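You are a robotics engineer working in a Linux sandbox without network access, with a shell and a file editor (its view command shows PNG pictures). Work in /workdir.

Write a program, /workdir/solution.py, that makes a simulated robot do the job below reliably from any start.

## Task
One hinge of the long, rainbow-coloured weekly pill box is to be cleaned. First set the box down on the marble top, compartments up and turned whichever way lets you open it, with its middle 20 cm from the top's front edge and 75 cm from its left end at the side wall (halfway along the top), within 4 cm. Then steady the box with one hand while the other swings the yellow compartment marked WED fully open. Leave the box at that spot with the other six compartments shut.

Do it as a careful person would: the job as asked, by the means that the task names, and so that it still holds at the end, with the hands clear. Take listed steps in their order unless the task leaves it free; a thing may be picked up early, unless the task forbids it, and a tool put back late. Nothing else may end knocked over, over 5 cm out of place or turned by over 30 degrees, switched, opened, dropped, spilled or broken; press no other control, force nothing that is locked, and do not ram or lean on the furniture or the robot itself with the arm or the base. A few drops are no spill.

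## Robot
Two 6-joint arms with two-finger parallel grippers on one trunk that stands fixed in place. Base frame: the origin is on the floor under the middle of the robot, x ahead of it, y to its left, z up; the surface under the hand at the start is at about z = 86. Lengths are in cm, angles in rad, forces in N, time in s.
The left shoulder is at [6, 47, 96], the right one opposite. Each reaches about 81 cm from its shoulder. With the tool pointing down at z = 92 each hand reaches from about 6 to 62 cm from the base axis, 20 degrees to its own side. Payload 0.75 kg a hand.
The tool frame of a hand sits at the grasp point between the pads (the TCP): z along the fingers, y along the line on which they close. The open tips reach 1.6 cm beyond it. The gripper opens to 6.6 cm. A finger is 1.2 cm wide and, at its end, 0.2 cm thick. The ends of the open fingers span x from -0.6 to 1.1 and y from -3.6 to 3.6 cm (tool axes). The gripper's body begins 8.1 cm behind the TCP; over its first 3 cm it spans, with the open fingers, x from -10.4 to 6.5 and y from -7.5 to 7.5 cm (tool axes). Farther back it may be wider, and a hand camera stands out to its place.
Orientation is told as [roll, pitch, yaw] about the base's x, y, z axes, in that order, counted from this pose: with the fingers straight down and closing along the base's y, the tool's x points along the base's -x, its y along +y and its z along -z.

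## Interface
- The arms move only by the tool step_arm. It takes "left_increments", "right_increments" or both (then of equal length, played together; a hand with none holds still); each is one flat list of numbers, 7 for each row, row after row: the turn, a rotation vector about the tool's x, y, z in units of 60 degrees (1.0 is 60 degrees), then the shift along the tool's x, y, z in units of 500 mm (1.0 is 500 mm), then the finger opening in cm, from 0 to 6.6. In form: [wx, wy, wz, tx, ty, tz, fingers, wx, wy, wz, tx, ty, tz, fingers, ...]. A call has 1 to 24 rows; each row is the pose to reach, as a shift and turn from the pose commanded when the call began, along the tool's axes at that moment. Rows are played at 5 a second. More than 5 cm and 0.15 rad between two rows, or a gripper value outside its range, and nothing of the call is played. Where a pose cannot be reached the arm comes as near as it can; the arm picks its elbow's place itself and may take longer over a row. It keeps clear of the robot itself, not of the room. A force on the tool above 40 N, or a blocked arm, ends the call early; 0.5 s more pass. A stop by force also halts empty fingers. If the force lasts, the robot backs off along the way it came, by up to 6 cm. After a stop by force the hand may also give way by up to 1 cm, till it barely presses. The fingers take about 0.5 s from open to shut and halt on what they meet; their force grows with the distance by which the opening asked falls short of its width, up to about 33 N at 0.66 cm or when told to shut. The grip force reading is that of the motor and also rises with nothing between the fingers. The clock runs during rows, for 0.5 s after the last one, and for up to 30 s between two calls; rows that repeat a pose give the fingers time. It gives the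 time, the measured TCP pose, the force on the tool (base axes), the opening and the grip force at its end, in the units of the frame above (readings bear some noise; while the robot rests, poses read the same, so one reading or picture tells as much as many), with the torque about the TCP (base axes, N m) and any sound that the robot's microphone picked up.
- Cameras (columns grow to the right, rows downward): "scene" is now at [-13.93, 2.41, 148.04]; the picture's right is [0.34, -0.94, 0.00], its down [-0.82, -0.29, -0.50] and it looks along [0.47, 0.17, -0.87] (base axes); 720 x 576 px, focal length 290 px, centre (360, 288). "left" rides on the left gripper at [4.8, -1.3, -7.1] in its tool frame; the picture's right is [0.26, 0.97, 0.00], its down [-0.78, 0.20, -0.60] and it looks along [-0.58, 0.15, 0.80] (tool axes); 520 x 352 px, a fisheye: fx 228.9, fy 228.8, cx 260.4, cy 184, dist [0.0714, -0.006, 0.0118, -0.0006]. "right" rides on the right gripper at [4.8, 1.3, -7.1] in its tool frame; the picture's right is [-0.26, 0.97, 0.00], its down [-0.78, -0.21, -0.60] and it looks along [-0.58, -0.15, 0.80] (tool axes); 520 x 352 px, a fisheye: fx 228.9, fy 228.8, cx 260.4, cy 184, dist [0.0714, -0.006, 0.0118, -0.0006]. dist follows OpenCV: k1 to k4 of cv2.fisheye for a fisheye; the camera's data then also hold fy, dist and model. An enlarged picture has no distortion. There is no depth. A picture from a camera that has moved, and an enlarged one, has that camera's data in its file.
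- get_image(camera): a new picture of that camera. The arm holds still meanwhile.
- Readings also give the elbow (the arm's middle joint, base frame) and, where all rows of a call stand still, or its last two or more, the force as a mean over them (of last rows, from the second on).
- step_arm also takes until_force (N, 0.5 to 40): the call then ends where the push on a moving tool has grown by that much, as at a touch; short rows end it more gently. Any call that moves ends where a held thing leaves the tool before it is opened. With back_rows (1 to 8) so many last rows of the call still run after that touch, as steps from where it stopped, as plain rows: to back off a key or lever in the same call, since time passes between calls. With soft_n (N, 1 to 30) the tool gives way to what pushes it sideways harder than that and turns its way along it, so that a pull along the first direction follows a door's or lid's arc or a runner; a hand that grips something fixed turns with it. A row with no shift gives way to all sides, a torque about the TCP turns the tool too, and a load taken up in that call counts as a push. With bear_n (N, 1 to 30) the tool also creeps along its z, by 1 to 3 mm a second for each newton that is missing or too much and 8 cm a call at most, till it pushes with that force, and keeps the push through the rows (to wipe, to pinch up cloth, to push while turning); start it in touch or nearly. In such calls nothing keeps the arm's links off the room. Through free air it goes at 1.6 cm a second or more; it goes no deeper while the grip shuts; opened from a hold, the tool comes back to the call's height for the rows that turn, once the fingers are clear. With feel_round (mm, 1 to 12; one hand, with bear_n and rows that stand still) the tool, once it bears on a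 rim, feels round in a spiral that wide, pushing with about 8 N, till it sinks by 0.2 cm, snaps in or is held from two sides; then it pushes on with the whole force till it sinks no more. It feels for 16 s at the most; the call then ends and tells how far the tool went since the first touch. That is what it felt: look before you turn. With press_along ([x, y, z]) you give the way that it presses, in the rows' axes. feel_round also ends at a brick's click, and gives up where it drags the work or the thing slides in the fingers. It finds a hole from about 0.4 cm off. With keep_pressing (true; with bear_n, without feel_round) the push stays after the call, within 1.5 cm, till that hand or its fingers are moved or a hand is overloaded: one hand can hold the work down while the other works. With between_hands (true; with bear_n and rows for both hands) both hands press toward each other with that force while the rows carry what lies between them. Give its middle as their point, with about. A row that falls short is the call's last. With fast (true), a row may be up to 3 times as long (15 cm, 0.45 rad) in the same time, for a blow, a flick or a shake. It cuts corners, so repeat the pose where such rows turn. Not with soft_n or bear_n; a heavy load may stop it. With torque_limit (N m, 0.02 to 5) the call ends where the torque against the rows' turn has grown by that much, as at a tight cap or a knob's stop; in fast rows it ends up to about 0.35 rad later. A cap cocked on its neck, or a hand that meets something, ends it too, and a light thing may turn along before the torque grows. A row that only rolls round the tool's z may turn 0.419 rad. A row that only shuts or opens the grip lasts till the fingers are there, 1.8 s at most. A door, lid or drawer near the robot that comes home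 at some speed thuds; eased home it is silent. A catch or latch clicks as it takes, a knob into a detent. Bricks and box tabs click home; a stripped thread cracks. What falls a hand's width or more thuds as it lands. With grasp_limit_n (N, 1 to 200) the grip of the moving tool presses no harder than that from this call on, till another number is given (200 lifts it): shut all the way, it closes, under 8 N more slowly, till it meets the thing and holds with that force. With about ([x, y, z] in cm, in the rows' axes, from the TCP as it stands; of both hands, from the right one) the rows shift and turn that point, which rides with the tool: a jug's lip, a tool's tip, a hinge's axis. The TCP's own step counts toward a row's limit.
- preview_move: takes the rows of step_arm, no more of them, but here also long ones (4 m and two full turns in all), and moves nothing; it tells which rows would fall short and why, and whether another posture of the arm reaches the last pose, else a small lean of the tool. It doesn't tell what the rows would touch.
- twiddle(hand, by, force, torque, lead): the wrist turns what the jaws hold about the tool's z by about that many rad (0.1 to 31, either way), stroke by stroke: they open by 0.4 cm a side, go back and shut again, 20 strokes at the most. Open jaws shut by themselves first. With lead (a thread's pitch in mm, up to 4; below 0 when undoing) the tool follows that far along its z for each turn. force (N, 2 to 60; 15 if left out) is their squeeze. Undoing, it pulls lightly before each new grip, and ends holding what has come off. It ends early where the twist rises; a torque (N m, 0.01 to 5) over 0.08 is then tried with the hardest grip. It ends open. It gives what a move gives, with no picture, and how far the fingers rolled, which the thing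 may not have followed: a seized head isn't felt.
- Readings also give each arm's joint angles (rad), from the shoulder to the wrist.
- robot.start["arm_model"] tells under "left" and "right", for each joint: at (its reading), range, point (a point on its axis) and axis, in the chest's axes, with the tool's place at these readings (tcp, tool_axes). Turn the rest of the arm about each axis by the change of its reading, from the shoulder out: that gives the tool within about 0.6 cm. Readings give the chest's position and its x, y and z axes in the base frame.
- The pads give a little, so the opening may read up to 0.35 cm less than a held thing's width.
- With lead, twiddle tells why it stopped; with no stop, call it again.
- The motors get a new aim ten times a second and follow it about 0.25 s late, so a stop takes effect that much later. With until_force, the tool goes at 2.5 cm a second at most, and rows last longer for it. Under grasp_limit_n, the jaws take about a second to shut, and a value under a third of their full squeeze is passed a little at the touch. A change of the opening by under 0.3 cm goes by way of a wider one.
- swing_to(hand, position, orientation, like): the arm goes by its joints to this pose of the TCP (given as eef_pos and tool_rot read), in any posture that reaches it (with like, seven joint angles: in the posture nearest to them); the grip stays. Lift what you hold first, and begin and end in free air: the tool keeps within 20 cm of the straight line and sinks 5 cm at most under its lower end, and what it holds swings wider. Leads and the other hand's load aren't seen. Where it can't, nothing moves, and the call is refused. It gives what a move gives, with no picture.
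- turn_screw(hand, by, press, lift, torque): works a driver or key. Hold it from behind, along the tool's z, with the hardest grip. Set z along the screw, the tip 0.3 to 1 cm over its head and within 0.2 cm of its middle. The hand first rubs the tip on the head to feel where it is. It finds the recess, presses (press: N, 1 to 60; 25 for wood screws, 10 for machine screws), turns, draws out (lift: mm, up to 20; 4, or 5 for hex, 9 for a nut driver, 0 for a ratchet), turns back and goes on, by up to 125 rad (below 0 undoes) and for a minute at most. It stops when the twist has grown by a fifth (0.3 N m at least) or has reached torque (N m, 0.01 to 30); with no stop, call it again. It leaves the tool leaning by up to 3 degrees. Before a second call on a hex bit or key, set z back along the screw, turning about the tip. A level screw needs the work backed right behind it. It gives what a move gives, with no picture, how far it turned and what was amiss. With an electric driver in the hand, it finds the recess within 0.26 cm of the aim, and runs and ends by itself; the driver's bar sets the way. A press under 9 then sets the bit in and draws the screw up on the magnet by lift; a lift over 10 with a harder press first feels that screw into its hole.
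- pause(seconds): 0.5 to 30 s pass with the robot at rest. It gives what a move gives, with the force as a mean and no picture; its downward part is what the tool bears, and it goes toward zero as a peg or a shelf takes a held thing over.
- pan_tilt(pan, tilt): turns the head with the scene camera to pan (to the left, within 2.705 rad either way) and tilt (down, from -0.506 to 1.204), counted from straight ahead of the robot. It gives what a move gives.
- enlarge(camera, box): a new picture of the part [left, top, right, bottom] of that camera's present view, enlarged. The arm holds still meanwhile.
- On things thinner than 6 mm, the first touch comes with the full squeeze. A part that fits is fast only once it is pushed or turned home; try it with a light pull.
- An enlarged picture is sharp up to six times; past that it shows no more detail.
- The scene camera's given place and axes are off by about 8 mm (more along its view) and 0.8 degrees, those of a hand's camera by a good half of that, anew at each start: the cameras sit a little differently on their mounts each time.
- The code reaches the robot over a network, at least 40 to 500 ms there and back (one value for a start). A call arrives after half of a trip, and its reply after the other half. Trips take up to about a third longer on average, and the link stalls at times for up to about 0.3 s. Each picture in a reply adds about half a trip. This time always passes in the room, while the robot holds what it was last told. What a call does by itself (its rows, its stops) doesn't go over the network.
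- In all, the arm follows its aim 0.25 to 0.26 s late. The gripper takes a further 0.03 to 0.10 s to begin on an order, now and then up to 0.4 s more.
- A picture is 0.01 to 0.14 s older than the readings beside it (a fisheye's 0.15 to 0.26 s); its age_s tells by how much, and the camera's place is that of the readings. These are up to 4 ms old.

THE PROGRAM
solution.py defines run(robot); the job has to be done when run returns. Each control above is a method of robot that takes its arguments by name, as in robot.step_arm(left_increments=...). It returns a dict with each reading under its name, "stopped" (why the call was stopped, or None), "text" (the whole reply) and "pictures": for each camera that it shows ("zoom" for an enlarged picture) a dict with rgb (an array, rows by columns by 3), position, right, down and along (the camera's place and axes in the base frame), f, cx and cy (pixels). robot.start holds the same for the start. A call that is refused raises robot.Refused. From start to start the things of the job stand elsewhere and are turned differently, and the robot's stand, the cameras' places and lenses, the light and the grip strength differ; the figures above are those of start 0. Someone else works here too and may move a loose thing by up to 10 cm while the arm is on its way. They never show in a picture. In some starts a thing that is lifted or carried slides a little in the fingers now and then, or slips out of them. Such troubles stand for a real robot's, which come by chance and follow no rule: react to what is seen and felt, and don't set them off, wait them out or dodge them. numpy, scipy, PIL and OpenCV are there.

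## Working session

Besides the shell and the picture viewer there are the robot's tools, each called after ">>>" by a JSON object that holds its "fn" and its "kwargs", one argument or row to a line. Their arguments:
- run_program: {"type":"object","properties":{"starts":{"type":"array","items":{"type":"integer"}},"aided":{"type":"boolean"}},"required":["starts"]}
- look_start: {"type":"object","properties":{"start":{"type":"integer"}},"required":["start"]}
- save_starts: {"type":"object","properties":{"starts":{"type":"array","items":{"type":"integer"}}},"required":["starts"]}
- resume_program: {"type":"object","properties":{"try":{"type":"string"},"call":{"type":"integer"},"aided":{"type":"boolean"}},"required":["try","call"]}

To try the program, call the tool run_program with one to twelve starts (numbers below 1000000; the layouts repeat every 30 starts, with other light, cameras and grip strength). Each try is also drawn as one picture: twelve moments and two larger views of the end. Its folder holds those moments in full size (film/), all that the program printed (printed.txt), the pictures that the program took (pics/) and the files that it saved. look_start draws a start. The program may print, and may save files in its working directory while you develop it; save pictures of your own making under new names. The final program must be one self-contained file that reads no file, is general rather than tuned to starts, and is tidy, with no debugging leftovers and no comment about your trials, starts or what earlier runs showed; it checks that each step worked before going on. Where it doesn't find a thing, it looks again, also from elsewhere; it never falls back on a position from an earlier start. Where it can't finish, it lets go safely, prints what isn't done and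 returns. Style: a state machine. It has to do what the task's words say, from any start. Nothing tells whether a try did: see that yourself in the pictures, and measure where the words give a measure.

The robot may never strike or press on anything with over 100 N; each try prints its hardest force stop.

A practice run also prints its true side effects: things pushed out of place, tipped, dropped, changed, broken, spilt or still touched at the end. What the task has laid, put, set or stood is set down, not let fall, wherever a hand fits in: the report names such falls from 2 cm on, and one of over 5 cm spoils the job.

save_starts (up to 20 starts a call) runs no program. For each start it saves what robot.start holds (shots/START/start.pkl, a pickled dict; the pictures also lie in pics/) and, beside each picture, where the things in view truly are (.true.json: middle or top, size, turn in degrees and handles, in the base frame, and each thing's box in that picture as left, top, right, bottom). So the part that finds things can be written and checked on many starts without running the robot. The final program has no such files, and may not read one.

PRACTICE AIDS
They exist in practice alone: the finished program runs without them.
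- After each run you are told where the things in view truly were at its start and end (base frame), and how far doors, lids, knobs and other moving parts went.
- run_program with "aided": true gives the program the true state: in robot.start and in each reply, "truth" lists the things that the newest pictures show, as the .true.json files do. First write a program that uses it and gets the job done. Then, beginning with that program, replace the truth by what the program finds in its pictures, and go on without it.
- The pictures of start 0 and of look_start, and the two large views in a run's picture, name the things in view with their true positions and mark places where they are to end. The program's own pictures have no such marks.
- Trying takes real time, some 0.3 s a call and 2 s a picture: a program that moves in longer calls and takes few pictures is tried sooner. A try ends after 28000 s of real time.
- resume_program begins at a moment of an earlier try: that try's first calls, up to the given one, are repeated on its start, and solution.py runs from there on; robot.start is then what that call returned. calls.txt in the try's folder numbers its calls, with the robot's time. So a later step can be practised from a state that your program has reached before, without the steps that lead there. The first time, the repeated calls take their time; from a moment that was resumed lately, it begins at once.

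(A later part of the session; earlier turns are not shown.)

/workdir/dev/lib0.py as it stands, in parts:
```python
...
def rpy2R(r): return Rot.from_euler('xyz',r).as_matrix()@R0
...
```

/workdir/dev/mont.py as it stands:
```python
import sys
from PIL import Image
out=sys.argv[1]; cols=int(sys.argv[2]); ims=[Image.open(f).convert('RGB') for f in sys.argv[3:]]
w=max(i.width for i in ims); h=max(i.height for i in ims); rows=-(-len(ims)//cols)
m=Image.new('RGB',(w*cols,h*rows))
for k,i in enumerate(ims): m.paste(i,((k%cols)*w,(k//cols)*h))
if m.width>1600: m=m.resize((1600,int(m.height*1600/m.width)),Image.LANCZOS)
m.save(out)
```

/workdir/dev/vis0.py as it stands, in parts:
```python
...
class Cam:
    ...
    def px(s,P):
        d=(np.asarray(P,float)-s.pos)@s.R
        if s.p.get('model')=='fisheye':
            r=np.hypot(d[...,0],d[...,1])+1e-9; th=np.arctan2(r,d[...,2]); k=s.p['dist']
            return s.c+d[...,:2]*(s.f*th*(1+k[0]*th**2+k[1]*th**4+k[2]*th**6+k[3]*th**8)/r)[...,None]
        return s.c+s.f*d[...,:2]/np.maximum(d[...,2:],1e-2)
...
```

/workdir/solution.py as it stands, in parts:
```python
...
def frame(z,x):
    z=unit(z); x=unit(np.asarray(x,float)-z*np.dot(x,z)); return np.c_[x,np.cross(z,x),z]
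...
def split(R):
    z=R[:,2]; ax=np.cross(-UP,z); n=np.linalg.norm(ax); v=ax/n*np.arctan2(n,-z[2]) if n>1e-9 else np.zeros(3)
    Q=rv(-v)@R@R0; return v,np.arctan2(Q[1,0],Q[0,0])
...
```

View /workdir/pics/a.png

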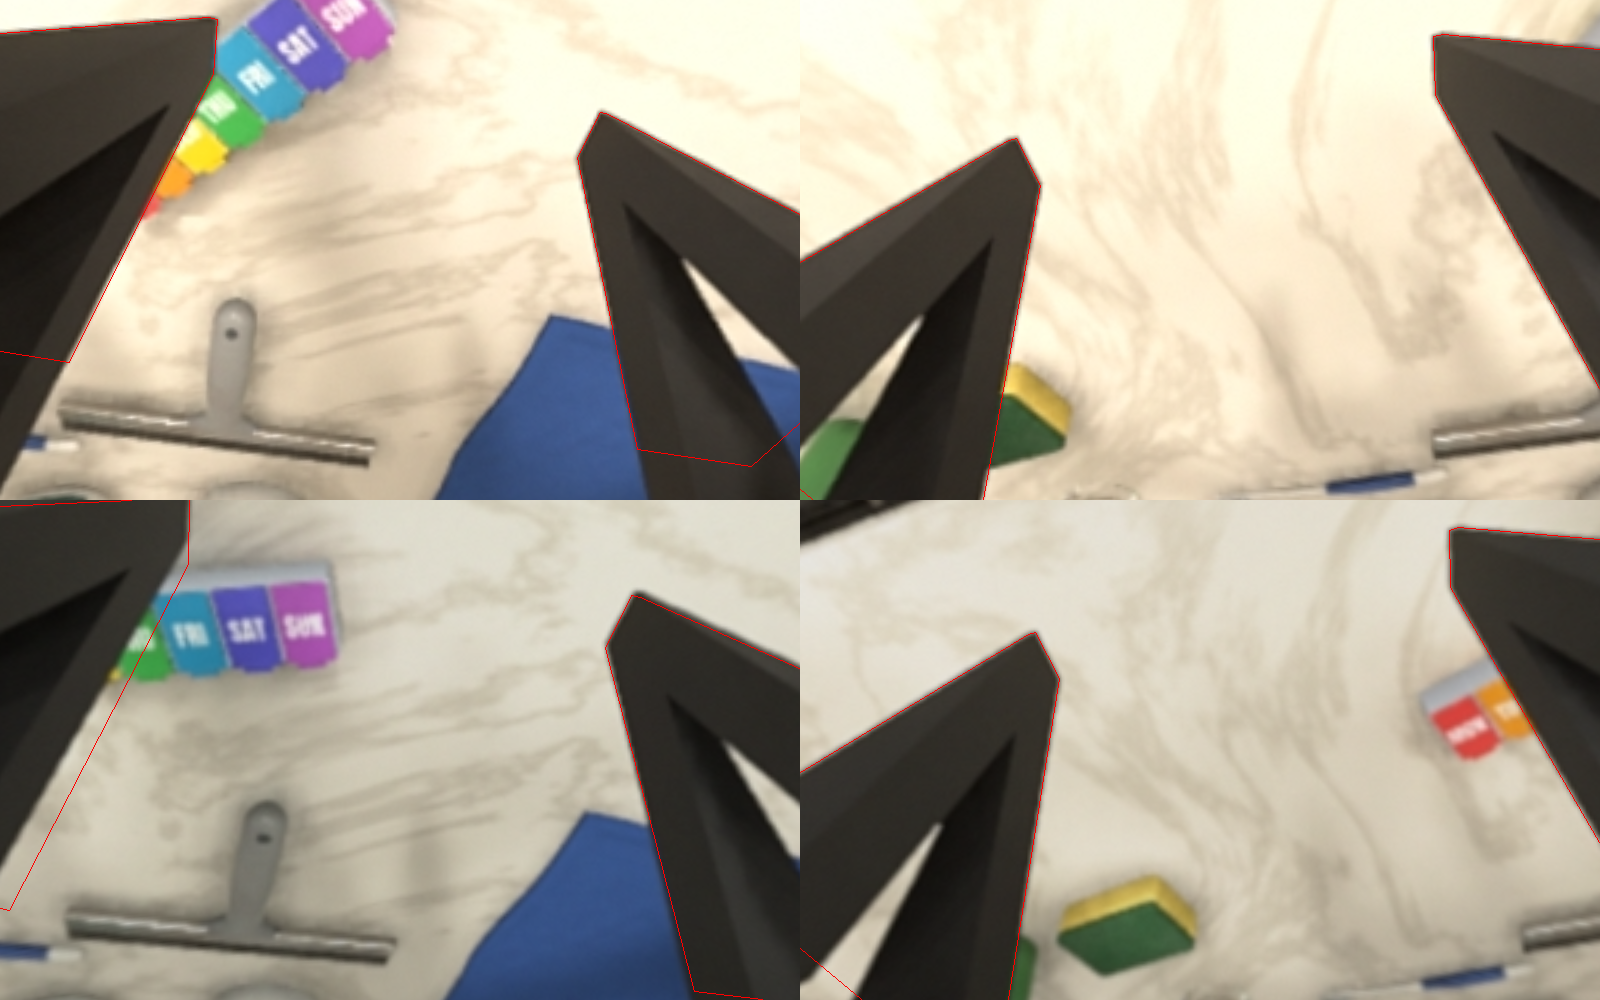

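```bash
cd /workdir/dev; cat >> vis0.py <<'E'
from scipy.ndimage import map_coordinates
FING=np.array([-0.25,0.75,1.64,0.14,0.33,0.21,0.08,0.42])
def finger_edges(g=FING,w=6.6):
    xa,xb,zt,th,ta,tb,ti,to=g; t=np.linspace(0.15,3,8)[:,None]; u=np.linspace(.15,.85,5)[:,None]
    one=np.r_[[xa,w/2,zt]+t*[-ta,ti,-1],[xb,w/2+th,zt]+t*[tb,to,-1],[xa,w/2,zt]+u*[xb-xa,0,0]]
    return np.r_[one,one*[1,-1,1]]
def dark_field(cam):
    v=cv2.GaussianBlur(cam.rgb,(0,0),1).max(2); m=(v<115).astype(np.uint8)
    return cv2.distanceTransform(1-m,cv2.DIST_L2,5)-cv2.distanceTransform(m,cv2.DIST_L2,5)
def calib(cam,p,R,g=FING,w=6.6):
    sdf=dark_field(cam); E=finger_edges(g,w); s=cam.f/10
    def res(o):
        uv=cam.px((E+o[...,None,:])@R.T+p); return map_coordinates(sdf,[uv[...,1],uv[...,0]],order=1,mode='nearest')/s
    a=np.arange(-1.5,1.51,0.15); G=np.stack(np.meshgrid(a,a,a),-1).reshape(-1,3)
    o=G[np.minimum(np.abs(res(G)),0.25).sum(1).argmin()]
    o=least_squares(res,o,loss='cauchy',f_scale=0.03,diff_step=1e-3).x
    return o,np.mean(np.abs(res(o))<0.06),res
E
cat > t3.py <<'E'
exec(open('lib0.py').read()); exec(open('vis0.py').read())
np.set_printoptions(linewidth=200,precision=2,suppress=True)
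data=[]
for i in range(20):
    s=pickle.load(open(f'../shots/{i}/start.pkl','rb'))
    for h in('left','right'):
        cam=Cam(s['pictures'][h]); p=np.array(s[h+'_eef_pos']); R=rpy2R(s[h+'_tool_rot'])
        f=450; u,v=np.meshgrid(np.arange(800),np.arange(600)); d=np.stack([(u-400)/f,(v-250)/f,np.ones_like(u)],-1)
        uv=cam.px(cam.pos+d@cam.R.T).astype(np.float32); im=cv2.remap(cam.rgb,uv[...,0],uv[...,1],cv2.INTER_LINEAR)
        c2=Cam(dict(rgb=im,position=cam.pos,right=cam.R[:,0],down=cam.R[:,1],along=cam.R[:,2],f=f,cx=400.5,cy=250.5))
        o,q,_=calib(c2,p,R); data.append((c2,p,R,o,dark_field(c2))); print(i,h,o,q)
O=np.array([d[3] for d in data]); print(O.mean(0),O.std(0),O[::2].mean(0),O[1::2].mean(0))
def F(x):
    E=finger_edges(x[:8]); r=[]
    for (c,p,R,_,sdf),o in zip(data,x[8:].reshape(-1,3)):
        uv=c.px((E+o)@R.T+p); r.append(map_coordinates(sdf,[uv[...,1],uv[...,0]],order=1,mode='nearest')/45)
    return np.r_[np.concatenate(r),x[8:].reshape(-1,3).mean(0)[[0,2]]*.1]
x=least_squares(F,np.r_[FING,O.ravel()],loss='cauchy',f_scale=0.03,diff_step=1e-3,max_nfev=30).x
print(x[:8].round(3),x[8:].reshape(-1,3).mean(0),np.median(np.abs(F(x))))
log=pickle.load(open('../runs/003_start0/log.pkl','rb'))
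for e,h in zip(log[:2],('left','right')):
    print(calib(Cam(e['pic']),np.array(e['read'][h+'_eef_pos']),rpy2R(e['read'][h+'_tool_rot']))[:2])
log=pickle.load(open('../runs/004_start0/log.pkl','rb'))
for e in log[1::4]:
    h='left';print(e['tag'],calib(Cam(e['pic']),np.array(e['read'][h+'_eef_pos']),rpy2R(e['read'][h+'_tool_rot']))[:2])
E
time python3 t3.py
```

```text
0 left [-0.    0.12  0.6 ] 0.7142857142857143
0 right [-0.1   0.44 -0.34] 1.0
1 left [ 1.02 -0.08 -0.47] 0.9761904761904762
1 right [-0.    0.79 -0.13] 0.9523809523809523
2 left [-0.27 -0.44  0.3 ] 1.0
2 right [ 0.3   0.23 -0.41] 1.0
3 left [-0.28  0.36  0.79] 1.0
3 right [ 0.37 -0.1  -0.56] 0.8809523809523809
4 left [ 0.33 -0.   -0.43] 0.9761904761904762
4 right [-0.45 -0.13  0.36] 0.6904761904761905
5 left [-0.16 -0.15  0.78] 1.0
5 right [-0.81 -0.51  0.41] 0.8095238095238095
6 left [ 0.68 -0.64 -0.49] 0.8333333333333334
6 right [ 0.24 -0.42  0.01] 0.8095238095238095
7 left [-0.29 -0.    0.38] 0.7857142857142857
7 right [-0.6  -0.14 -0.12] 1.0
8 left [-0.   -0.   -0.43] 0.6904761904761905
8 right [ 0.13  0.21 -0.41] 0.8333333333333334
9 left [-0.   -0.14 -0.71] 0.7142857142857143
9 right [-0.43 -0.   -0.48] 0.7380952380952381
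10 left [-0.    0.15  0.32] 0.8095238095238095
10 right [-0.    0.25 -0.26] 0.6190476190476191
11 left [-1.08  0.22  0.34] 0.8809523809523809
11 right [-0.28  0.8   0.18] 1.0
12 left [ 0.6  -0.27 -0.6 ] 0.8809523809523809
12 right [ 0.14 -0.    0.12] 0.6904761904761905
13 left [ 0.4   0.51 -0.06] 1.0
13 right [-0.09 -0.17  0.1 ] 0.9761904761904762
14 left [-0.   -0.15  0.09] 0.6904761904761905
14 right [-0.34 -0.   -0.45] 0.5
15 left [ 0.41 -0.1  -0.22] 1.0
15 right [ 0.34  0.12 -0.14] 0.8333333333333334
16 left [ 0.52 -0.16 -0.27] 0.8809523809523809
16 right [ 0.28  0.05 -0.34] 0.9761904761904762
17 left [-0.22 -0.25 -0.07] 1.0
17 right [-0.45  0.27  0.56] 0.8809523809523809
18 left [-0.08  0.38  0.06] 0.9761904761904762
18 right [-0.   -0.09 -0.65] 0.8095238095238095
19 left [ 0.21 -0.19  0.03] 1.0
19 right [-0.16 -0.   -0.14] 0.4523809523809524
[-0.    0.02 -0.07] [0.4  0.3  0.39] [ 0.09 -0.04 -0.  ] [-0.1   0.08 -0.14]
[-0.1   0.84  1.76  0.15  0.36  0.21  0.09  0.43] [-0.12  0.03 -0.16] 0.017318716272711754
(array([-0.  ,  0.14,  0.64]), np.float64(0.8809523809523809))
(array([-0.1 ,  0.42, -0.25]), np.float64(0.9523809523809523))
t1:zoom_left (array([-0.  ,  0.15,  0.67]), np.float64(0.9047619047619048))
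t2:zoom_left (array([0.13, 0.14, 0.62]), np.float64(0.9047619047619048))
t3:zoom_left (array([-0.  ,  0.07,  0.62]), np.float64(0.7380952380952381))
s1:zoom_left (array([0.18, 0.16, 0.43]), np.float64(0.7380952380952381))
real	0m27.435s
user	0m29.553s
sys	0m1.246s
```

```bash
cd /workdir/dev; cat > a_base.py <<'E'
"""Set the weekly pill box down on its spot on the marble top and open WED.

Lengths are in cm, angles in rad.  The box frame has its origin under the
middle of the box, x towards SUN, y towards the hinges and z up.
"""
import itertools

import cv2
import numpy as np
from scipy.ndimage import map_coordinates
from scipy.spatial.transform import Rotation

UP = np.array([0.0, 0.0, 1.0])
TOOL_DOWN = np.diag([-1.0, 1.0, -1.0])

# The task.
TOP_Z = 86.0
FROM_FRONT = 20.0
FROM_LEFT = 75.0
WED = 2

# The pill box.
PITCH = 2.6
LID_TOP = 2.4
HINGE = np.array([0.0, 2.1, 2.3])
LID = ((-1.2, 1.2), (-2.08, 2.08), (2.2, 2.4))
TAB = ((-0.69, 0.69), (-2.44, -1.9), (2.23, 2.37))
BOX = ((-9.2, 9.2), (-2.5, 2.1), (0.0, 2.4))
FULLY_OPEN = np.radians(125)
# Per lid, MON to SUN: range of hue in degrees and least saturation.
COLOURS = ((345, 374, 0.5), (18, 40, 0.58), (42, 70, 0.55), (95, 150, 0.33),
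           (175, 215, 0.33), (225, 262, 0.33), (270, 325, 0.3))
OTHER, DARK = -1, -2

# The gripper.
WIDE = 6.6
TIP_X = (-0.15, 0.83)
TIP_Z = 1.65


# ---------------------------------------------------------------- geometry

def turn(vector):
    return Rotation.from_rotvec(np.asarray(vector, float)).as_matrix()


def turn_vector(matrix):
    return Rotation.from_matrix(matrix).as_rotvec()


def heading(angle):
    return np.array([np.cos(angle), np.sin(angle), 0.0])


def wrap(angle):
    return (angle + np.pi) % (2 * np.pi) - np.pi


def corners(ranges):
    return np.array(list(itertools.product(*ranges)), float)


class Pose:
    """A place p with axes R (as columns)."""

    def __init__(self, p, R):
        self.p = np.asarray(p, float)
        self.R = np.asarray(R, float)

    def __matmul__(self, other):
        return Pose(self(other.p), self.R @ other.R)

    def __call__(self, points):
        return np.asarray(points, float) @ self.R.T + self.p

    def inverse(self):
        return Pose(-self.p @ self.R, self.R.T)

    def shifted(self, by):
        return Pose(self.p + by, self.R)

    @property
    def yaw(self):
        return np.arctan2(self.R[1, 0], self.R[0, 0])

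    @property
    def lean(self):
        return np.arccos(np.clip(self.R[2, 2], -1, 1))


def lying(xy, yaw):
    """The pose of the box when it lies flat on the top."""
    return Pose([xy[0], xy[1], TOP_Z], turn(UP * yaw))


def robust_fit(residuals, x, steps, scales, spreads, noise):
    """Gauss-Newton with Cauchy weights of shrinking scale.

    steps are the finite differences; spreads hold x near zero, weighed against
    residuals whose scatter is noise times the scale.
    """
    x = np.array(x, float)
    prior = 1 / np.asarray(spreads, float) ** 2
    for scale in scales:
        r = residuals(x)
        J = np.stack([(residuals(x + d) - r) / s for d, s in zip(np.diag(steps), steps)], 1)
        w = 1 / (1 + (r / scale) ** 2) / (noise * scale) ** 2
        x -= np.linalg.solve(J.T @ (J * w[:, None]) + np.diag(prior), J.T @ (w * r) + prior * x)
    return x

E
cat > b_vision.py <<'E'

# ------------------------------------------------------------------ vision

class View:
    """A picture with the model of its camera."""

    def __init__(self, picture):
        self.rgb = picture["rgb"]
        u, _, vt = np.linalg.svd(np.c_[picture["right"], picture["down"], picture["along"]])
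        self.pose = Pose(picture["position"], u @ vt)
        self.f = picture["f"]
        self.centre = np.array([picture["cx"], picture["cy"]]) - 0.5
        self.dist = picture.get("dist") if picture.get("model") == "fisheye" else None
        self._labels = None

    def pixels(self, points):
        d = (np.asarray(points, float) - self.pose.p) @ self.pose.R
        if self.dist is None:
            return self.centre + self.f * d[..., :2] / np.maximum(d[..., 2:], 0.01)
        r = np.hypot(d[..., 0], d[..., 1]) + 1e-9
        a = np.arctan2(r, d[..., 2])
        a = a * np.polyval([*self.dist[::-1], 1.0], a * a)
        return self.centre + d[..., :2] * (self.f * a / r)[..., None]

    def depth(self, point):
        return (point - self.pose.p) @ self.pose.R[:, 2]

    def window(self, points, margin):
        """The part of the picture round these points, for enlarge."""
        uv = self.pixels(points)
        size = self.rgb.shape[1::-1]
        low = np.clip(uv.min(0) - margin, 0, np.subtract(size, 40))
        high = np.clip(uv.max(0) + margin, low + 40, size)
        return [int(v) for v in (*low, *high)]

    @property
    def labels(self):
        """For each pixel the lid whose colour it has, DARK (the robot) or OTHER."""
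        if self._labels is None:
            smooth = cv2.GaussianBlur(self.rgb, (0, 0), 0.7).astype(np.float32) / 255
            hue, sat, val = cv2.split(cv2.cvtColor(smooth, cv2.COLOR_RGB2HSV))
            labels = np.full(hue.shape, OTHER, np.int8)
            labels[(val < 0.35) & (sat * val < 0.1)] = DARK
            for lid, (low, high, least) in enumerate(COLOURS):
                labels[((hue - low) % 360 < high - low) & (sat > least) & (sat * val > 0.12)] = lid
            self._labels = labels
        return self._labels


def search_box(view, middle, reach):
    """The flat box pose whose row of colours best matches the picture, or None."""
    cell = 0.3
    xs = np.arange(middle[0] - reach[0], middle[0] + reach[0], cell)
    ys = np.arange(middle[1] - reach[1], middle[1] + reach[1], cell)
    grid = np.stack(np.broadcast_arrays(xs[:, None], ys[None, :], TOP_Z + LID_TOP), -1)
    uv = view.pixels(grid).astype(np.float32)
    plan = cv2.remap((view.labels + 2).astype(np.uint8), uv[..., 0], uv[..., 1], cv2.INTER_NEAREST)
    border = int(9 / cell)
    maps = [np.pad(np.sqrt(cv2.GaussianBlur((plan == lid + 2).astype(np.float32), (0, 0), 0.9 / cell)),
                   border) for lid in range(7)]
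    best, box = 2.3, None
    for yaw in np.radians(np.arange(0, 360, 4)):
        score = 0
        for lid in range(7):
            i, j = np.round((lid - 3) * PITCH * heading(yaw)[:2] / cell).astype(int) + border
            score = score + maps[lid][i:i + len(xs), j:j + len(ys)]
        i, j = np.unravel_index(score.argmax(), score.shape)
        if score[i, j] > best:
            best, box = score[i, j], lying((xs[i], ys[j]), yaw)
    return box


def lid_solids(lid, angle=0.0):
    """The corners of a lid and of its tab in the box frame."""
    solids = np.array([corners(LID), corners(TAB)])
    if angle:
        solids = (solids - HINGE) @ turn([-angle, 0, 0]).T + HINGE
    return solids + [(lid - 3) * PITCH, 0, 0]


def hull_distance(vertices, pixels):
    """Signed distance of pixels from the convex hull of vertices, negative inside."""
    a = vertices[cv2.convexHull(vertices.astype(np.float32), returnPoints=False)[:, 0]]
    edge = np.roll(a, -1, 0) - a
    normal = np.c_[edge[:, 1], -edge[:, 0]] / (np.linalg.norm(edge, axis=1)[:, None] + 1e-9)
    return (pixels @ normal.T - (a * normal).sum(1)).max(1)


def lid_distance(view, box, lid, pixels, angle=0.0):
    plate, tab = view.pixels(box(lid_solids(lid, angle)))
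    return np.minimum(hull_distance(plate, pixels), hull_distance(tab, pixels))


def lid_outlines(view, box, lids):
    """Outline pixels of the lids near where they are expected, apart from hidden stretches."""
    hidden = np.pad(view.labels == DARK, 1, constant_values=True).astype(np.uint8)
    hidden = cv2.dilate(hidden, np.ones((7, 7), np.uint8))[1:-1, 1:-1] > 0
    outlines = {}
    for lid in lids:
        depth = view.depth(box([(lid - 3) * PITCH, 0, LID_TOP]))
        if depth < 2.5:
            continue
        per_cm = view.f / depth
        mask = cv2.morphologyEx((view.labels == lid).astype(np.uint8), cv2.MORPH_OPEN, np.ones((3, 3)))
        found = [np.zeros((0, 2), int)]
        for contour in cv2.findContours(mask, cv2.RETR_EXTERNAL, cv2.CHAIN_APPROX_NONE)[0]:
            uv = contour[:, 0]
            if (cv2.contourArea(contour) > 0.15 * per_cm ** 2
                    and lid_distance(view, box, lid, uv.mean(0)[None])[0] < 2.0 * per_cm):
                found.append(uv[~hidden[uv[:, 1], uv[:, 0]]])
        uv = np.concatenate(found)
        if len(uv) > 15:
            outlines[lid] = uv[::max(1, len(uv) // 120)].astype(float)
    return outlines


def fit_box(view, guess, lids=range(7)):
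    """The box pose that lays the shut lids on their outlines in a pinhole view, or None."""
    outlines = lid_outlines(view, guess, lids)
    if len(outlines) < 3:
        return None
    pivot = guess([(np.mean(list(outlines)) - 3) * PITCH, 0, LID_TOP])
    per_cm = view.f / np.linalg.norm(pivot - view.pose.p)

    def pose(x):
        R = turn(x[3:6])
        return Pose(pivot + x[:3] + R @ (guess.p - pivot), R @ guess.R)

    def residuals(x):
        box = pose(x)
        eye = box.inverse()(view.pose.p)
        parts = []
        for lid, uv in outlines.items():
            d = lid_distance(view, box, lid, uv)
            side = eye[0] - (lid - 3) * PITCH
            nearer = lid + int(np.sign(side))
            if abs(side) > PITCH / 2 and nearer in lids:
                d = np.maximum(d, -lid_distance(view, box, nearer, uv))
            parts.append(d)
        return np.concatenate(parts) + 0.8 + x[6]

    fine = max(1.0, 0.03 * per_cm)
    scales = [max(fine, s * per_cm) for s in (1, 1, .5, .5, .3, .3, .15, .15, .08, .08, 0, 0, 0, 0)]
    x = robust_fit(residuals, np.zeros(7), [0.005] * 3 + [0.001] * 3 + [0.1], scales,
                   [2, 2, 2, 0.15, 0.15, 0.2, 0.3], 2.0)
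    share = np.mean(np.abs(residuals(x)) < 1.7 * fine)
    note("fit", view=view, box=pose(x), outlines=outlines, share=share)
    return pose(x) if share > 0.5 else None


def finger_outline():
    """Points on the edges of the open fingertips that outline them in the hand camera."""
    back = np.linspace(0.15, 3, 8)[:, None]
    across = np.linspace(*TIP_X, 7)[1:-1, None]
    one = np.r_[[TIP_X[0], WIDE / 2, TIP_Z] + back * [-0.36, 0.09, -1],
                [TIP_X[1], WIDE / 2 + 0.15, TIP_Z] + back * [0.21, 0.43, -1],
                [0, WIDE / 2, TIP_Z] + across * [1, 0, 0]]
    return np.r_[one, one * [1, -1, 1]]


def fit_fingers(view, tool):
    """By how much the open fingers appear shifted in the tool frame, or None."""
    dark = (cv2.GaussianBlur(view.rgb, (0, 0), 1).max(2) < 115).astype(np.uint8)
    field = cv2.distanceTransform(1 - dark, cv2.DIST_L2, 5) - cv2.distanceTransform(dark, cv2.DIST_L2, 5)
    outline = finger_outline()

    def residuals(shift):
        uv = view.pixels(tool(outline + shift[..., None, :]))
        return map_coordinates(field, [uv[..., 1], uv[..., 0]], order=1, mode="nearest") * 10 / view.f

    shifts = corners([np.arange(-1.65, 1.66, 0.15)] * 3)
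    shift = shifts[np.minimum(np.abs(residuals(shifts)), 0.25).sum(1).argmin()]
    shift = robust_fit(residuals, shift, [0.03] * 3, [0.1] * 3 + [0.05] * 3 + [0.03] * 5, [2] * 3, 1.0)
    share = np.mean(np.abs(residuals(shift)) < 0.07)
    note("fingers", shift=shift, share=share)
    return shift if share > 0.65 else None

E
cat > c_arm.py <<'E'

# -------------------------------------------------------------------- arms

class Trouble(Exception):
    """A step did not work."""


def split_tilt(R):
    """A tool orientation as a level tilt vector and a turn about the vertical."""
    axis = np.cross(-UP, R[:, 2])
    tilt = axis / (np.linalg.norm(axis) + 1e-12) * np.arccos(np.clip(-R[2, 2], -1, 1))
    level = turn(-tilt) @ R @ TOOL_DOWN
    return tilt, np.arctan2(level[1, 0], level[0, 0])


class Arm:
    """One arm with its gripper and hand camera."""

    def __init__(self, robot, side):
        self.robot, self.side = robot, side
        self._read(robot.start)
        self.aim = self.pose
        self.opening = WIDE
        model = robot.start["arm_model"][side]
        shoulder, elbow, wrist = (np.array(model["point"][i]) for i in (1, 3, 5))
        self.shoulder = shoulder + robot.start["chest position"]
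        self.links = np.linalg.norm([elbow - shoulder, wrist - elbow, model["tcp"] - wrist], axis=1)
        self.roll_limit = model["range"][6][1]
        self.lens = View(robot.start["pictures"][side])
        self.mount = self.pose.inverse() @ self.lens.pose
        self.mount_error = np.zeros(3)

    def _read(self, reply):
        angles = Rotation.from_euler("xyz", reply[self.side + "_tool_rot"])
        self.pose = Pose(reply[self.side + "_eef_pos"], angles.as_matrix() @ TOOL_DOWN)
        self.width = reply[self.side + "_gripper_width"]

    def posture(self, tool):
        """Reach to spare, forearm roll, wrist bend and wrist roll at a tool pose (elbow up)."""
        upper, fore, hand = self.links
        z = tool.R[:, 2]
        d = tool.p - hand * z - self.shoulder
        far = np.linalg.norm(d)
        cosine = (fore ** 2 + far ** 2 - upper ** 2) / (2 * fore * far)
        slope = np.arcsin(d[2] / far) - np.arccos(np.clip(cosine, -1, 1))
        azimuth = np.arctan2(d[1], d[0])
        along = heading(azimuth) * np.cos(slope) + UP * np.sin(slope)
        side = heading(azimuth + np.pi / 2)
        over = np.cross(along, side)
        forearm = np.arctan2(z @ side, -z @ over)
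        axis = side * np.cos(forearm) + over * np.sin(forearm)
        roll = np.arctan2(tool.R[:, 1] @ np.cross(z, axis), tool.R[:, 1] @ axis)
        return np.array([upper + fore - far, forearm, np.arccos(np.clip(z @ along, -1, 1)), roll])

    def reaches(self, tool, spare=0.2):
        left_over, forearm, bend, roll = self.posture(tool)
        return (left_over > spare and abs(forearm) < 2.2 and 0.12 < bend < 2.1
                and abs(roll) < self.roll_limit - 0.03 - 0.1 * spare)

    def route(self, start, end, pace=1.0):
        """Poses on a straight way from start to end within the joints' ranges, or None."""
        (tilt0, yaw0), (tilt1, yaw1) = split_tilt(start.R), split_tilt(end.R)
        short = wrap(yaw1 - yaw0)
        for swing in (short, short - np.copysign(2 * np.pi, short)):
            count = max(np.linalg.norm(end.p - start.p) / 3.0,
                        (abs(swing) + np.linalg.norm(tilt1 - tilt0)) / 0.13)
            way = [Pose(start.p + s * (end.p - start.p),
                        turn(tilt0 + s * (tilt1 - tilt0)) @ turn(UP * (yaw0 + s * swing)) @ TOOL_DOWN)
                   for s in np.linspace(0, 1, int(count / pace) + 2)]
            rolls = [self.posture(tool)[3] for tool in way]
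            if np.abs(np.diff(rolls)).max() < 1.5 and all(self.reaches(tool, 0.05) for tool in way[1:]):
                return way[1:]
        return None

    def play(self, way, **options):
        """Command these poses in turn."""
        for first in range(0, len(way), 24):
            part = way[first:first + 24]
            rows = []
            for tool in part:
                step = self.aim.inverse() @ tool
                rows += [*turn_vector(step.R) / (np.pi / 3), *step.p / 50, self.opening]
            reply = self.robot.step_arm(**{self.side + "_increments": [float(v) for v in rows]}, **options)
            self._read(reply)
            self.aim = part[-1]
            note("play", arm=self, reply=reply)
            if reply["stopped"]:
                self.aim = self.pose
                raise Trouble(f"the {self.side} arm was stopped: {reply['stopped']}")

    def move(self, tool, pace=1.0):
        way = self.route(self.aim, tool, pace)
        if way is None:
            raise Trouble(f"the {self.side} arm has no way to {np.round(tool.p, 1)}")
        self.play(way + way[-1:])

    def advance(self, tool, pace=0.4):
        """Move the aim by as much as the measured pose lacks to this one."""
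        self.move(Pose(self.aim.p + tool.p - self.pose.p, tool.R @ self.pose.R.T @ self.aim.R), pace)

    def settle(self, tool, within=0.2, tries=3):
        """Bring the measured pose onto this one in spite of the joints' friction."""
        for _ in range(tries):
            if np.linalg.norm(tool.p - self.pose.p) < within:
                break
            self.advance(tool)

    def grip(self, opening, **options):
        self.opening = opening
        self.play([self.aim] * 3, **options)

    def view(self, points, margin):
        """An enlarged picture of these points; it also brings the measured pose up to date."""
        self.lens.pose = self.pose @ self.mount.shifted(-self.mount_error)
        reply = self.robot.enlarge(camera=self.side, box=self.lens.window(points, margin))
        view = View(reply["pictures"]["zoom"])
        self.pose = view.pose @ self.mount.inverse()
        view.pose = self.pose @ self.mount.shifted(-self.mount_error)
        return view

    def calibrate(self):
        """Learn from the open fingers where the hand camera truly sits."""
        self.mount_error = np.zeros(3)
        shift = fit_fingers(self.view(self.pose(finger_outline()), 20), self.pose)
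        if shift is not None:
            self.mount_error = shift
        return shift is not None

E
cat > z_dev.py <<'E'

import pickle
np.set_printoptions(precision=2, suppress=True, linewidth=200)
LOG=[]; STATE={'n':0,'truth':None}
def eul(R): return np.degrees(Rotation.from_matrix(R).as_euler('xyz')).round(1)
def draw(view,box,outlines=None,ang={}):
    im=view.rgb.copy()
    for k in range(7):
        for c in view.pixels(box(lid_solids(k,ang.get(k,0)))):
            if np.abs(c).max()<1e4: cv2.polylines(im,[np.round(cv2.convexHull(c.astype(np.float32))*16).astype(np.int32)],True,(0,0,0),1,cv2.LINE_AA,4)
    for q in (outlines or {}).values(): im[q[:,1].astype(int),q[:,0].astype(int)]=(0,255,255)
    return im
def tr():
    t=STATE['truth'] or []
    b=[x for x in t if x['name']=='pill box']; f=[x for x in t if x['name']=='flip']
    return (b[0]['centre'],b[0]['yaw'],b[0]['tilt']) if b else None,[x['now'] for x in f]
def note(kind,**k):
    n=STATE['n']
    if kind=='play':
        a,r=k['arm'],k['reply']; s=a.side
        extra={x:v for x,v in r.items() if not any(x.startswith(y) for y in('left','right','chest','head','time','text','truth','pictures','stopped'))}
        print(f'  [{n}] {s} t={r["time"]} p',a.pose.p,'err',a.pose.p-a.aim.p,np.degrees(turn_vector(a.pose.R@a.aim.R.T)).round(1),'F',r[s+'_force'],'w',a.width,r[s+'_finger_force'],'post',a.posture(a.pose),r['stopped'] or '',extra or '')
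    elif kind=='fit':
        print(f'  [{n}] fit',k['box'].p,eul(k['box'].R),'share %.2f'%k['share'],list(k['outlines']),'truth',*tr())
        cv2.imwrite(f'fit_{n:03d}.jpg',draw(k['view'],k['box'],k['outlines'])[...,::-1])
    else: print(f'  [{n}]',kind,{a:(np.round(b,2) if isinstance(b,(float,np.ndarray)) else b) for a,b in k.items()})
class Spy:
    def __init__(s,robot): s.r=robot; s.start=robot.start; s.Refused=robot.Refused; STATE['truth']=robot.start.get('truth')
    def __getattr__(s,name):
        def f(**k):
            STATE['n']+=1; r=getattr(s.r,name)(**k)
            if r.get('pictures') and r.get('truth'): STATE['truth']=r['truth']
            return r
        return f
E
cat > e3.py <<'E'

def grasp_in_box(x, tilt, flip):
    R = turn([0, tilt, 0]) @ turn(UP * np.pi * flip) @ TOOL_DOWN
    low = min((R @ [tx, 0, TIP_Z])[2] for tx in TIP_X)
    return Pose([x, -0.15, 0.55 - low], R)
def scene(robot):
    return View(robot.get_image(camera='scene')['pictures']['scene'])
def scene_fit(robot, sv, box, lids=range(7)):
    v=View(robot.enlarge(camera='scene',box=sv.window(box(corners(BOX)),15))['pictures']['zoom'])
    return fit_box(v,box,lids)
def look(arm, box, search=True, lids=range(7)):
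    v=arm.view(box(corners(BOX)),15)
    g=search_box(v,box.p,(14,14)) if search else box
    return fit_box(v,g,lids)
def run(robot):
    robot=Spy(robot); L,Rr=Arm(robot,'left'),Arm(robot,'right')
    top=[t for t in robot.start['truth'] if t['name']=='marble top'][0]['top']; goal=np.array([top[0]-16,top[1]])
    L.calibrate(); Rr.calibrate()
    L.move(Pose([28,28,106],TOOL_DOWN))
    sv=scene(robot); box=search_box(sv,(45,0),(35,50)); box=scene_fit(robot,sv,box); box=lying(box.p,box.yaw)
    target=lying(goal,np.radians(-140))
    A=Rr; best=None
    for x,t,f in itertools.product((0,2.6,-2.6),np.radians([0,15,-15,28,-28]),(0,1)):
        G=grasp_in_box(x,t,f); ps=[(b@G).shifted(UP*h) for b in(box,target) for h in(0,6)]
        if all(A.reaches(p,1.2) for p in ps) and A.route(ps[1],ps[3]):
            c=abs(x)*.3+abs(t)*3+abs(A.posture(ps[0])[3])*.3
            if best is None or c<best[0]: best=(c,G,x,t,f)
    print(best); G=best[1]
    A.move((box@G).shifted(UP*12)); A.move((box@G).shifted(UP*6))
    b=look(A,box); A.settle((b@G).shifted(UP*3.5),0.3)
    b=look(A,b,False); A.advance(b@G); A.settle(b@G,0.3)
    b=look(A,b,False); print('tool in box',(b.inverse()@A.pose).p,G.p)
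    A.grip(0,grasp_limit_n=15)
    b=look(A,b,False); held=A.pose.inverse()@b; print('tool in box',held.inverse().p,eul(held.inverse().R@G.R.T)); z0=A.pose.p[2]
    A.move(A.aim.shifted(UP*6),0.5)
    b=look(A,A.pose@held,False); held=A.pose.inverse()@b; print('tool in box',held.inverse().p,eul(held.inverse().R@G.R.T))
    dest=Pose(target.p,turn(UP*(target.yaw-b.yaw))@b.R)@held.inverse(); dest.p[2]=z0
    A.move(dest.shifted(UP*5),0.6); A.move(dest.shifted(UP*1.5),0.4); A.settle(dest.shifted(UP*1.5),0.3)
    b=look(A,A.pose@held,False); held=A.pose.inverse()@b; print('tool in box',held.inverse().p,eul(held.inverse().R@G.R.T))
    for k in range(5):
        A.move(A.aim.shifted(-UP*0.5),0.2); b=look(A,A.pose@held,False); held=A.pose.inverse()@b
    A.grip(WIDE); b=look(A,b,False)
    A.move(A.aim.shifted(UP*8),0.6); b=look(A,b,False)
    G=grasp_in_box(5.2,np.radians(40),1); print(G.R)
    A.move((b@G).shifted(UP*6)); b=look(A,b); A.settle((b@G).shifted(UP*3.5),0.3)
    b=look(A,b,False); A.advance(b@G); A.settle(b@G,0.3)
    scene_fit(robot,sv,target)
    A.grip(0,grasp_limit_n=25); A.view(b(corners(BOX)),15)
    scene_fit(robot,sv,target)
E
cat a_base.py b_vision.py c_arm.py z_dev.py e3.py > ../solution.py
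```

```text
(no output)
```

>>> {"fn": "run_program", "kwargs": {
  "starts": [10],
  "aided": true
}}

```text
start 10: the program crashed; ended at 58 s after 38 calls; force stops 0; side effects: none; picture: runs/005_start10/film.png
truly, at the start (base frame, cm): pill box middle [38.4, 1.4, 87.1], turned -135.0 degrees; marble top top [58.5, -10.0, 86.0], turned -90.0 degrees; flip middle [40.2, 3.3, 88.4], turned to -0.0 degrees (shut 0.0, open 125.0); flip middle [32.9, -4.1, 88.4], turned to -0.0 degrees (shut 0.0, open 125.0); flip middle [42.0, 5.2, 88.4], turned to -0.0 degrees (shut 0.0, open 125.0); flip middle [43.8, 7.0, 88.4], turned to -0.0 degrees (shut 0.0, open 125.0); flip middle [34.7, -2.2, 88.4], turned to -0.0 degrees (shut 0.0, open 125.0); flip middle [38.3, 1.5, 88.4], turned to -0.0 degrees (shut 0.0, open 125.0); flip middle [36.5, -0.4, 88.4], turned to -0.0 degrees (shut 0.0, open 125.0); sponge middle [57.0, -32.0, 87.6]; squeegee middle [62.0, 10.0, 87.2], turned -90.0 degrees; plastic cup middle [59.0, -45.0, 91.0], turned -90.0 degrees
truly, at the end (base frame, cm): pill box middle [42.5, -10.4, 87.1], turned -139.0 degrees; marble top top [58.5, -10.0, 86.0], turned -90.0 degrees; flip middle [44.4, -8.6, 88.4], turned to -0.0 degrees (shut 0.0, open 125.0); flip middle [38.6, -13.7, 88.4], turned to -0.0 degrees (shut 0.0, open 125.0); flip middle [40.5, -12.0, 88.4], turned to -0.0 degrees (shut 0.0, open 125.0); flip middle [36.6, -15.4, 88.4], turned to -0.0 degrees (shut 0.0, open 125.0); flip middle [42.5, -10.3, 88.4], turned to -0.0 degrees (shut 0.0, open 125.0); flip middle [46.4, -6.9, 88.4], turned to -0.0 degrees (shut 0.0, open 125.0); flip middle [48.4, -5.2, 88.4], turned to -0.0 degrees (shut 0.0, open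 125.0); sponge middle [57.0, -32.0, 87.6]; squeegee middle [62.0, 10.0, 87.2], turned -90.0 degrees; toothbrush middle [74.5, -11.0, 86.8], turned -87.0 degrees; plastic cup middle [59.0, -45.0, 91.0], turned -90.0 degrees; bud vase middle [73.0, -30.0, 93.5], turned -90.0 degrees; top left drawer middle [47.6, 42.5, 69.3], slid to -0.0 (shut 0.0, open 42.0)
truly, parts that move: flip turns from 0 (shut) to 125 (open) degrees: -0 at the start, -0 to -0 on the way, -0 at the end; flip turns from 0 (shut) to 125 (open) degrees: -0 at the start, -0 to -0 on the way, -0 at the end; flip turns from 0 (shut) to 125 (open) degrees: -0 at the start, -0 to -0 on the way, -0 at the end; flip turns from 0 (shut) to 125 (open) degrees: -0 at the start, -0 to -0 on the way, -0 at the end; flip turns from 0 (shut) to 125 (open) degrees: -0 at the start, -0 to -0 on the way, -0 at the end; flip turns from 0 (shut) to 125 (open) degrees: -0 at the start, -0 to -0 on the way, -0 at the end; flip turns from 0 (shut) to 125 (open) degrees: -0 at the start, -0 to -0 on the way, -0 at the end; top left drawer slides from 0 (shut) to 420 (open) mm: -0 at the start, -0 to -0 on the way, -0 at the end
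-0.0, -0.0, -0.0, -0.0, -0.0, -0.0]
  [29] right t=42.6 p [ 40.48 -11.29  88.3 ] err [0.12 0.25 1.07] [ 0.6 -0.7  0.3] F [1.5, 3.1, 12.9] w 4.26 14.6 post [10.8  -0.04  1.14  0.12]  
  [30] fit [42.48 -9.62 86.23] [  -3.2    3.6 -140. ] share 0.93 [0, 1, 2, 3, 4, 5, 6] truth ([42.5, -10.4, 87.3], -139.0, 5) [-0.0, -0.0, -0.0, -0.0, -0.0, -0.0, -0.0]
  [31] right t=46.2 p [ 40.48 -11.33  87.96] err [0.12 0.21 0.73] [ 0.5 -0.5  0.3] F [0.9, 1.3, 5.3] w 6.61 0.1 post [10.83 -0.03  1.13  0.12]  
  [32] fit [42.5  -9.65 86.06] [   1.4    3.5 -139.9] share 0.92 [0, 1, 2, 3, 4, 5, 6] truth ([42.5, -10.4, 87.1], -139.0, 0) [-0.0, -0.0, -0.0, -0.0, -0.0, -0.0, -0.0]
  [33] right t=50.3 p [ 40.16 -11.59  93.5 ] err [-0.2  -0.05 -1.73] [-1.7  1.4  0.3] F [-1.5, -2.6, -9.9] w 6.61 0.0 post [ 8.65 -0.03  1.35  0.12]  
  [34] fit [42.93 -9.56 86.12] [   1.9    3.7 -140.2] share 0.93 [0, 1, 2, 3, 4, 5, 6] truth ([42.5, -10.4, 87.1], -139.0, 0) [-0.0, -0.0, -0.0, -0.0, -0.0, -0.0, -0.0]
[[ 0.77 -0.   -0.64]
 [-0.   -1.    0.  ]
 [-0.64  0.   -0.77]]
  [35] right t=54.2 p [ 38.91 -12.83  93.25] err [ 0.23 -0.03 -0.88] [-1.   0.5 -0.5] F [11.6, 12.8, -2.8] w 6.61 0.0 post [24.4  -0.6   0.28  0.69]  
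  [36] fit [41.44 -8.79 86.81] [  -0.8    3.  -137.5] share 0.86 [0, 1, 2, 3, 4, 5, 6] truth ([42.5, -10.4, 87.1], -139.0, 0) [-0.0, -0.0, -0.0, -0.0, -0.0, -0.0, -0.0]
  [37] right t=57.0 p [ 37.42 -12.12  92.51] err [ 0.1   0.07 -0.76] [-1.   0.5 -0. ] F [9.3, 13.4, -2.9] w 6.61 0.0 post [25.4  -0.38  0.19  0.47]  
  [38] fit [41.71 -9.04 86.94] [  -0.5    3.2 -138.2] share 0.90 [0, 1, 2, 3, 4, 5, 6] truth ([42.5, -10.4, 87.1], -139.0, 0) [-0.0, -0.0, -0.0, -0.0, -0.0, -0.0, -0.0]
Traceback (most recent call last):
  File "solution.py", line 495, in run
    b=look(A,b,False); A.advance(b@G); A.settle(b@G,0.3)
                       ~~~~~~~~~^^^^^
  File "solution.py", line 386, in advance
    self.move(Pose(self.aim.p + tool.p - self.pose.p, tool.R @ self.pose.R.T @ self.aim.R), pace)
    ~~~~~~~~~^^^^^^^^^^^^^^^^^^^^^^^^^^^^^^^^^^^^^^^^^^^^^^^^^^^^^^^^^^^^^^^^^^^^^^^^^^^^^^^^^^^^
  File "solution.py", line 381, in move
    raise Trouble(f"the {self.side} arm has no way to {np.round(tool.p, 1)}")
<run_path>.Trouble: the right arm has no way to [ 37.6 -12.5  89.7]
```

```bash
cd /workdir; cut -c1-200 runs/005_start10/printed.txt | head -34; cd runs/005_start10; python3 ../../dev/mont.py /workdir/pics/a.png 3 fit_007.jpg fit_010.jpg fit_015.jpg fit_017.jpg fit_030.jpg fit_038.jpg 2>&1 | tail -1; ls
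```

```text
  [1] fingers {'shift': array([-0.04,  0.18,  0.27]), 'share': np.float64(0.93)}
  [2] fingers {'shift': array([-0.17,  0.28, -0.14]), 'share': np.float64(0.98)}
  [3] left t=3.4 p [ 27.99  27.85 105.81] err [-0.01 -0.15 -0.19] [-0.   0.1  0.1] F [9.4, -9.9, 3.5] w 6.6 0.1 post [18.88 -0.    1.55 -0.72]  
  [5] fit [39.41  0.28 85.31] [   0.3   -0.7 -134.1] share 0.91 [0, 1, 2, 3, 4, 5, 6] truth ([38.4, 1.4, 87.1], -135.0, 0) [-0.0, -0.0, -0.0, -0.0, -0.0, -0.0, -0.0]
(np.float64(0.8292621140015585), <<run_path>.Pose object at 0x7f48a3a28ef0>, 2.6, np.float64(0.0), 1)
  [6] right t=8.2 p [ 37.6   -1.6  100.32] err [ 0.11 -0.11  0.12] [-0.4  0.1 -0.3] F [-8.7, -13.5, -2.7] w 6.58 0.0 post [ 0.03 -0.    1.96  0.17]  
  [7] right t=9.8 p [37.58 -1.56 92.66] err [ 0.09 -0.07 -1.54] [-1.6  1.  -0. ] F [20.8, 31.3, 3.3] w 6.58 0.0 post [ 2.16 -0.    1.62  0.16]  
  [8] fit [38.65  2.39 85.81] [   1.8    3.6 -136.4] share 0.93 [0, 1, 2, 3, 4, 5, 6] truth ([38.4, 1.4, 87.1], -135.0, 0) [-0.0, -0.0, -0.0, -0.0, -0.0, -0.0, -0.0]
  [9] right t=12.4 p [36.69  0.72 91.12] err [ 0.14 -0.11 -1.91] [-1.6  1.1 -0. ] F [18.8, 30.0, 3.0] w 6.58 0.1 post [ 3.01 -0.05  1.46  0.26]  
  [10] fit [38.42  2.48 86.01] [   1.5    3.9 -136. ] share 0.93 [0, 1, 2, 3, 4, 5, 6] truth ([38.4, 1.4, 87.1], -135.0, 0) [-0.0, -0.0, -0.0, -0.0, -0.0, -0.0, -0.0]
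  [11] right t=15.7 p [36.44  0.66 88.45] err [ 0.2  -0.21 -1.48] [-1.4  0.6 -0.2] F [16.8, 25.2, 1.6] w 6.58 0.0 post [ 3.97 -0.05  1.36  0.26]  
  [12] right t=16.9 p [36.22  0.69 88.29] err [ 0.12 -0.24 -1.21] [-1.1  0.6 -0.1] F [7.7, 12.8, -1.2] w 6.58 0.0 post [ 4.08 -0.04  1.35  0.26]  
  [13] fit [38.23  2.35 86.  ] [   1.2    3.8 -135.9] share 0.93 [0, 1, 2, 3, 4, 5, 6] truth ([38.4, 1.4, 87.1], -135.0, 0) [-0.0, -0.0, -0.0, -0.0, -0.0, -0.0, -0.0]
tool in box [ 2.51 -0.2   2.45] [ 2.6  -0.15  2.2 ]
  [14] right t=21.3 p [36.2   0.73 88.24] err [ 0.1  -0.2  -1.26] [-1.1  0.5 -0.1] F [15.7, 26.1, 3.1] w 4.35 14.1 post [ 4.09 -0.04  1.35  0.26]  
  [15] fit [38.19  2.39 86.03] [   1.3    3.8 -136.1] share 0.92 [0, 1, 2, 3, 4, 5, 6] truth ([38.4, 1.4, 87.1], -135.0, 0) [-0.0, -0.0, -0.0, -0.0, -0.0, -0.0, -0.0]
tool in box [ 2.51 -0.13  2.38] [-0.2  0.4  0.1]
  [16] right t=24.6 p [36.09  0.68 93.33] err [-0.01 -0.25 -2.17] [-2.   1.1 -0.4] F [-1.2, -4.8, -10.9] w 4.38 14.3 post [ 2.53 -0.04  1.53  0.26]  
  [17] fit [38.07  2.31 91.1 ] [   1.5    2.9 -136.4] share 0.92 [0, 1, 2, 3, 4, 5, 6] truth ([38.2, 1.3, 92.2], -135.0, 1) [-0.0, -0.0, -0.0, -0.0, -0.0, -0.0, -0.0]
tool in box [ 2.51 -0.13  2.38] [-0.1  0.3  0.2]
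  [18] right t=28.7 p [ 40.11 -11.32  91.86] err [-0.25  0.22 -1.37] [-1.4  1.2  0.1] F [16.4, 19.4, -0.6] w 4.38 13.9 post [ 9.14 -0.03  1.3   0.13]  
  [19] right t=30.3 p [ 40.26 -11.36  89.92] err [-0.1   0.18  0.19] [0.1 0.  0.2] F [5.7, 7.8, 4.7] w 4.26 14.7 post [10.26 -0.03  1.2   0.12]  
  [20] fit [42.2  -9.74 87.79] [  -3.1    2.3 -139.9] share 0.93 [0, 1, 2, 3, 4, 5, 6] truth ([42.3, -10.5, 88.8], -139.0, 5) [-0.0, -0.0, -0.0, -0.0, -0.0, -0.0, -0.0]
tool in box [ 2.52 -0.14  2.21] [4.5 0.8 0.4]
  [21] right t=32.7 p [ 40.38 -11.3   89.79] err [0.02 0.24 0.56] [ 0.4 -0.3  0.2] F [3.4, 4.7, 5.4] w 4.26 14.1 post [10.33 -0.03  1.19  0.12]  
  [22] fit [42.34 -9.63 87.67] [  -3.2    2.8 -140. ] share 0.93 [0, 1, 2, 3, 4, 5, 6] truth ([42.4, -10.4, 88.7], -139.0, 5) [-0.0, -0.0, -0.0, -0.0, -0.0, -0.0, -0.0]
  [23] right t=34.8 p [ 40.42 -11.29  89.41] err [0.06 0.25 0.68] [ 0.5 -0.5  0.2] F [3.8, 4.1, 6.0] w 4.26 14.5 post [10.48 -0.03  1.17  0.12]  
  [24] fit [42.38 -9.65 87.29] [  -3.2    3.  -140. ] share 0.92 [0, 1, 2, 3, 4, 5, 6] truth ([42.5, -10.4, 88.3], -139.0, 5) [-0.0, -0.0, -0.0, -0.0, -0.0, -0.0, -0.0]
  [25] right t=37.3 p [ 40.44 -11.27  88.99] err [0.08 0.27 0.76] [ 0.4 -0.4  0.2] F [2.8, 3.4, 5.7] w 4.26 14.1 post [10.52 -0.03  1.16  0.12]  
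  [26] fit [42.43 -9.63 86.85] [  -3.2    2.9 -139.9] share 0.89 [0, 1, 2, 3, 4, 5, 6] truth ([42.5, -10.4, 87.9], -139.0, 5) [-0.0, -0.0, -0.0, -0.0, -0.0, -0.0, -0.0]
  [27] right t=39.9 p [ 40.44 -11.28  88.45] err [0.08 0.26 0.72] [ 0.6 -0.4  0.2] F [3.2, 3.8, 6.0] w 4.26 14.4 post [10.71 -0.03  1.15  0.12]  
  [28] fit [42.4  -9.65 86.32] [  -3.2    2.9 -139.9] share 0.89 [0, 1, 2, 3, 4, 5, 6] truth ([42.5, -10.4, 87.4], -139.0, 5) [-0.0, -0.0, -0.0, -0.0, -0.0, -0.0, -0.0]
  [29] right t=42.6 p [ 40.48 -11.29  88.3 ] err [0.12 0.25 1.07] [ 0.6 -0.7  0.3] F [1.5, 3.1, 12.9] w 4.26 14.6 post [10.8  -0.04  1.14  0.12]  
  [30] fit [42.48 -9.62 86.23] [  -3.2    3.6 -140. ] share 0.93 [0, 1, 2, 3, 4, 5, 6] truth ([42.5, -10.4, 87.3], -139.0, 5) [-0.0, -0.0, -0.0, -0.0, -0.0, -0.0, -0.0]
FileNotFoundError: [Errno 2] No such file or directory: 'fit_007.jpg'
calls.txt
film
film.png
fit_005.jpg
fit_008.jpg
fit_010.jpg
fit_013.jpg
fit_015.jpg
fit_017.jpg
fit_020.jpg
fit_022.jpg
fit_024.jpg
fit_026.jpg
fit_028.jpg
fit_030.jpg
fit_032.jpg
fit_034.jpg
fit_036.jpg
fit_038.jpg
pics
printed.txt
solution.py
```

```bash
cd /workdir/dev; python3 - <<'E'
s=open('e3.py').read()
head=s[:s.index('def run')]
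head+='''
TIP=np.array([np.mean(TIP_X),WIDE/2,TIP_Z])
def hook(y,z,tilt,x=-2.6):
    s,c=np.sin(np.radians(tilt)),np.cos(np.radians(tilt)); R=np.c_[[1,0,0],[0,-c,-s],[0,s,-c]]
    return Pose(np.array([x,y,z])-R@TIP,R)
SIX=(0,1,3,4,5,6)
def tip(arm,b): return (b.inverse()@arm.pose)(TIP)
'''
open('ehead.py','w').write(head)
body=s[s.index('def run'):]
body=body.replace('-140','-118').replace('(0,2.6,-2.6)','(0,2.6,-2.6,5.2)').replace('reaches(p,1.2)','reaches(p,3.5)').replace('radians(40)','radians(38)').replace("    for k in range(5):\n        A.move(A.aim.shifted(-UP*0.5),0.2); b=look(A,A.pose@held,False); held=A.pose.inverse()@b\n","    A.move(A.aim.shifted(-UP*(A.pose.p[2]-z0+0.4)),0.2)\n")
body+='''
    sv=scene(robot)
    L.move((target@hook(-6,7,52))); b=look(L,target); print('tip',tip(L,b))
    L.advance(b@hook(-4.5,3,52)); b=look(L,b,False); print('tip',tip(L,b))
    L.advance(b@hook(-3.5,1.3,52)); L.settle(b@hook(-3.5,1.3,52)); b=look(L,b,False); print('tip',tip(L,b))
    scene_fit(robot,sv,target); scene(robot)
'''
open('e4.py','w').write(body)
E
cat a_base.py b_vision.py c_arm.py z_dev.py ehead.py e4.py > ../solution.py
```

```text
(no output)
```

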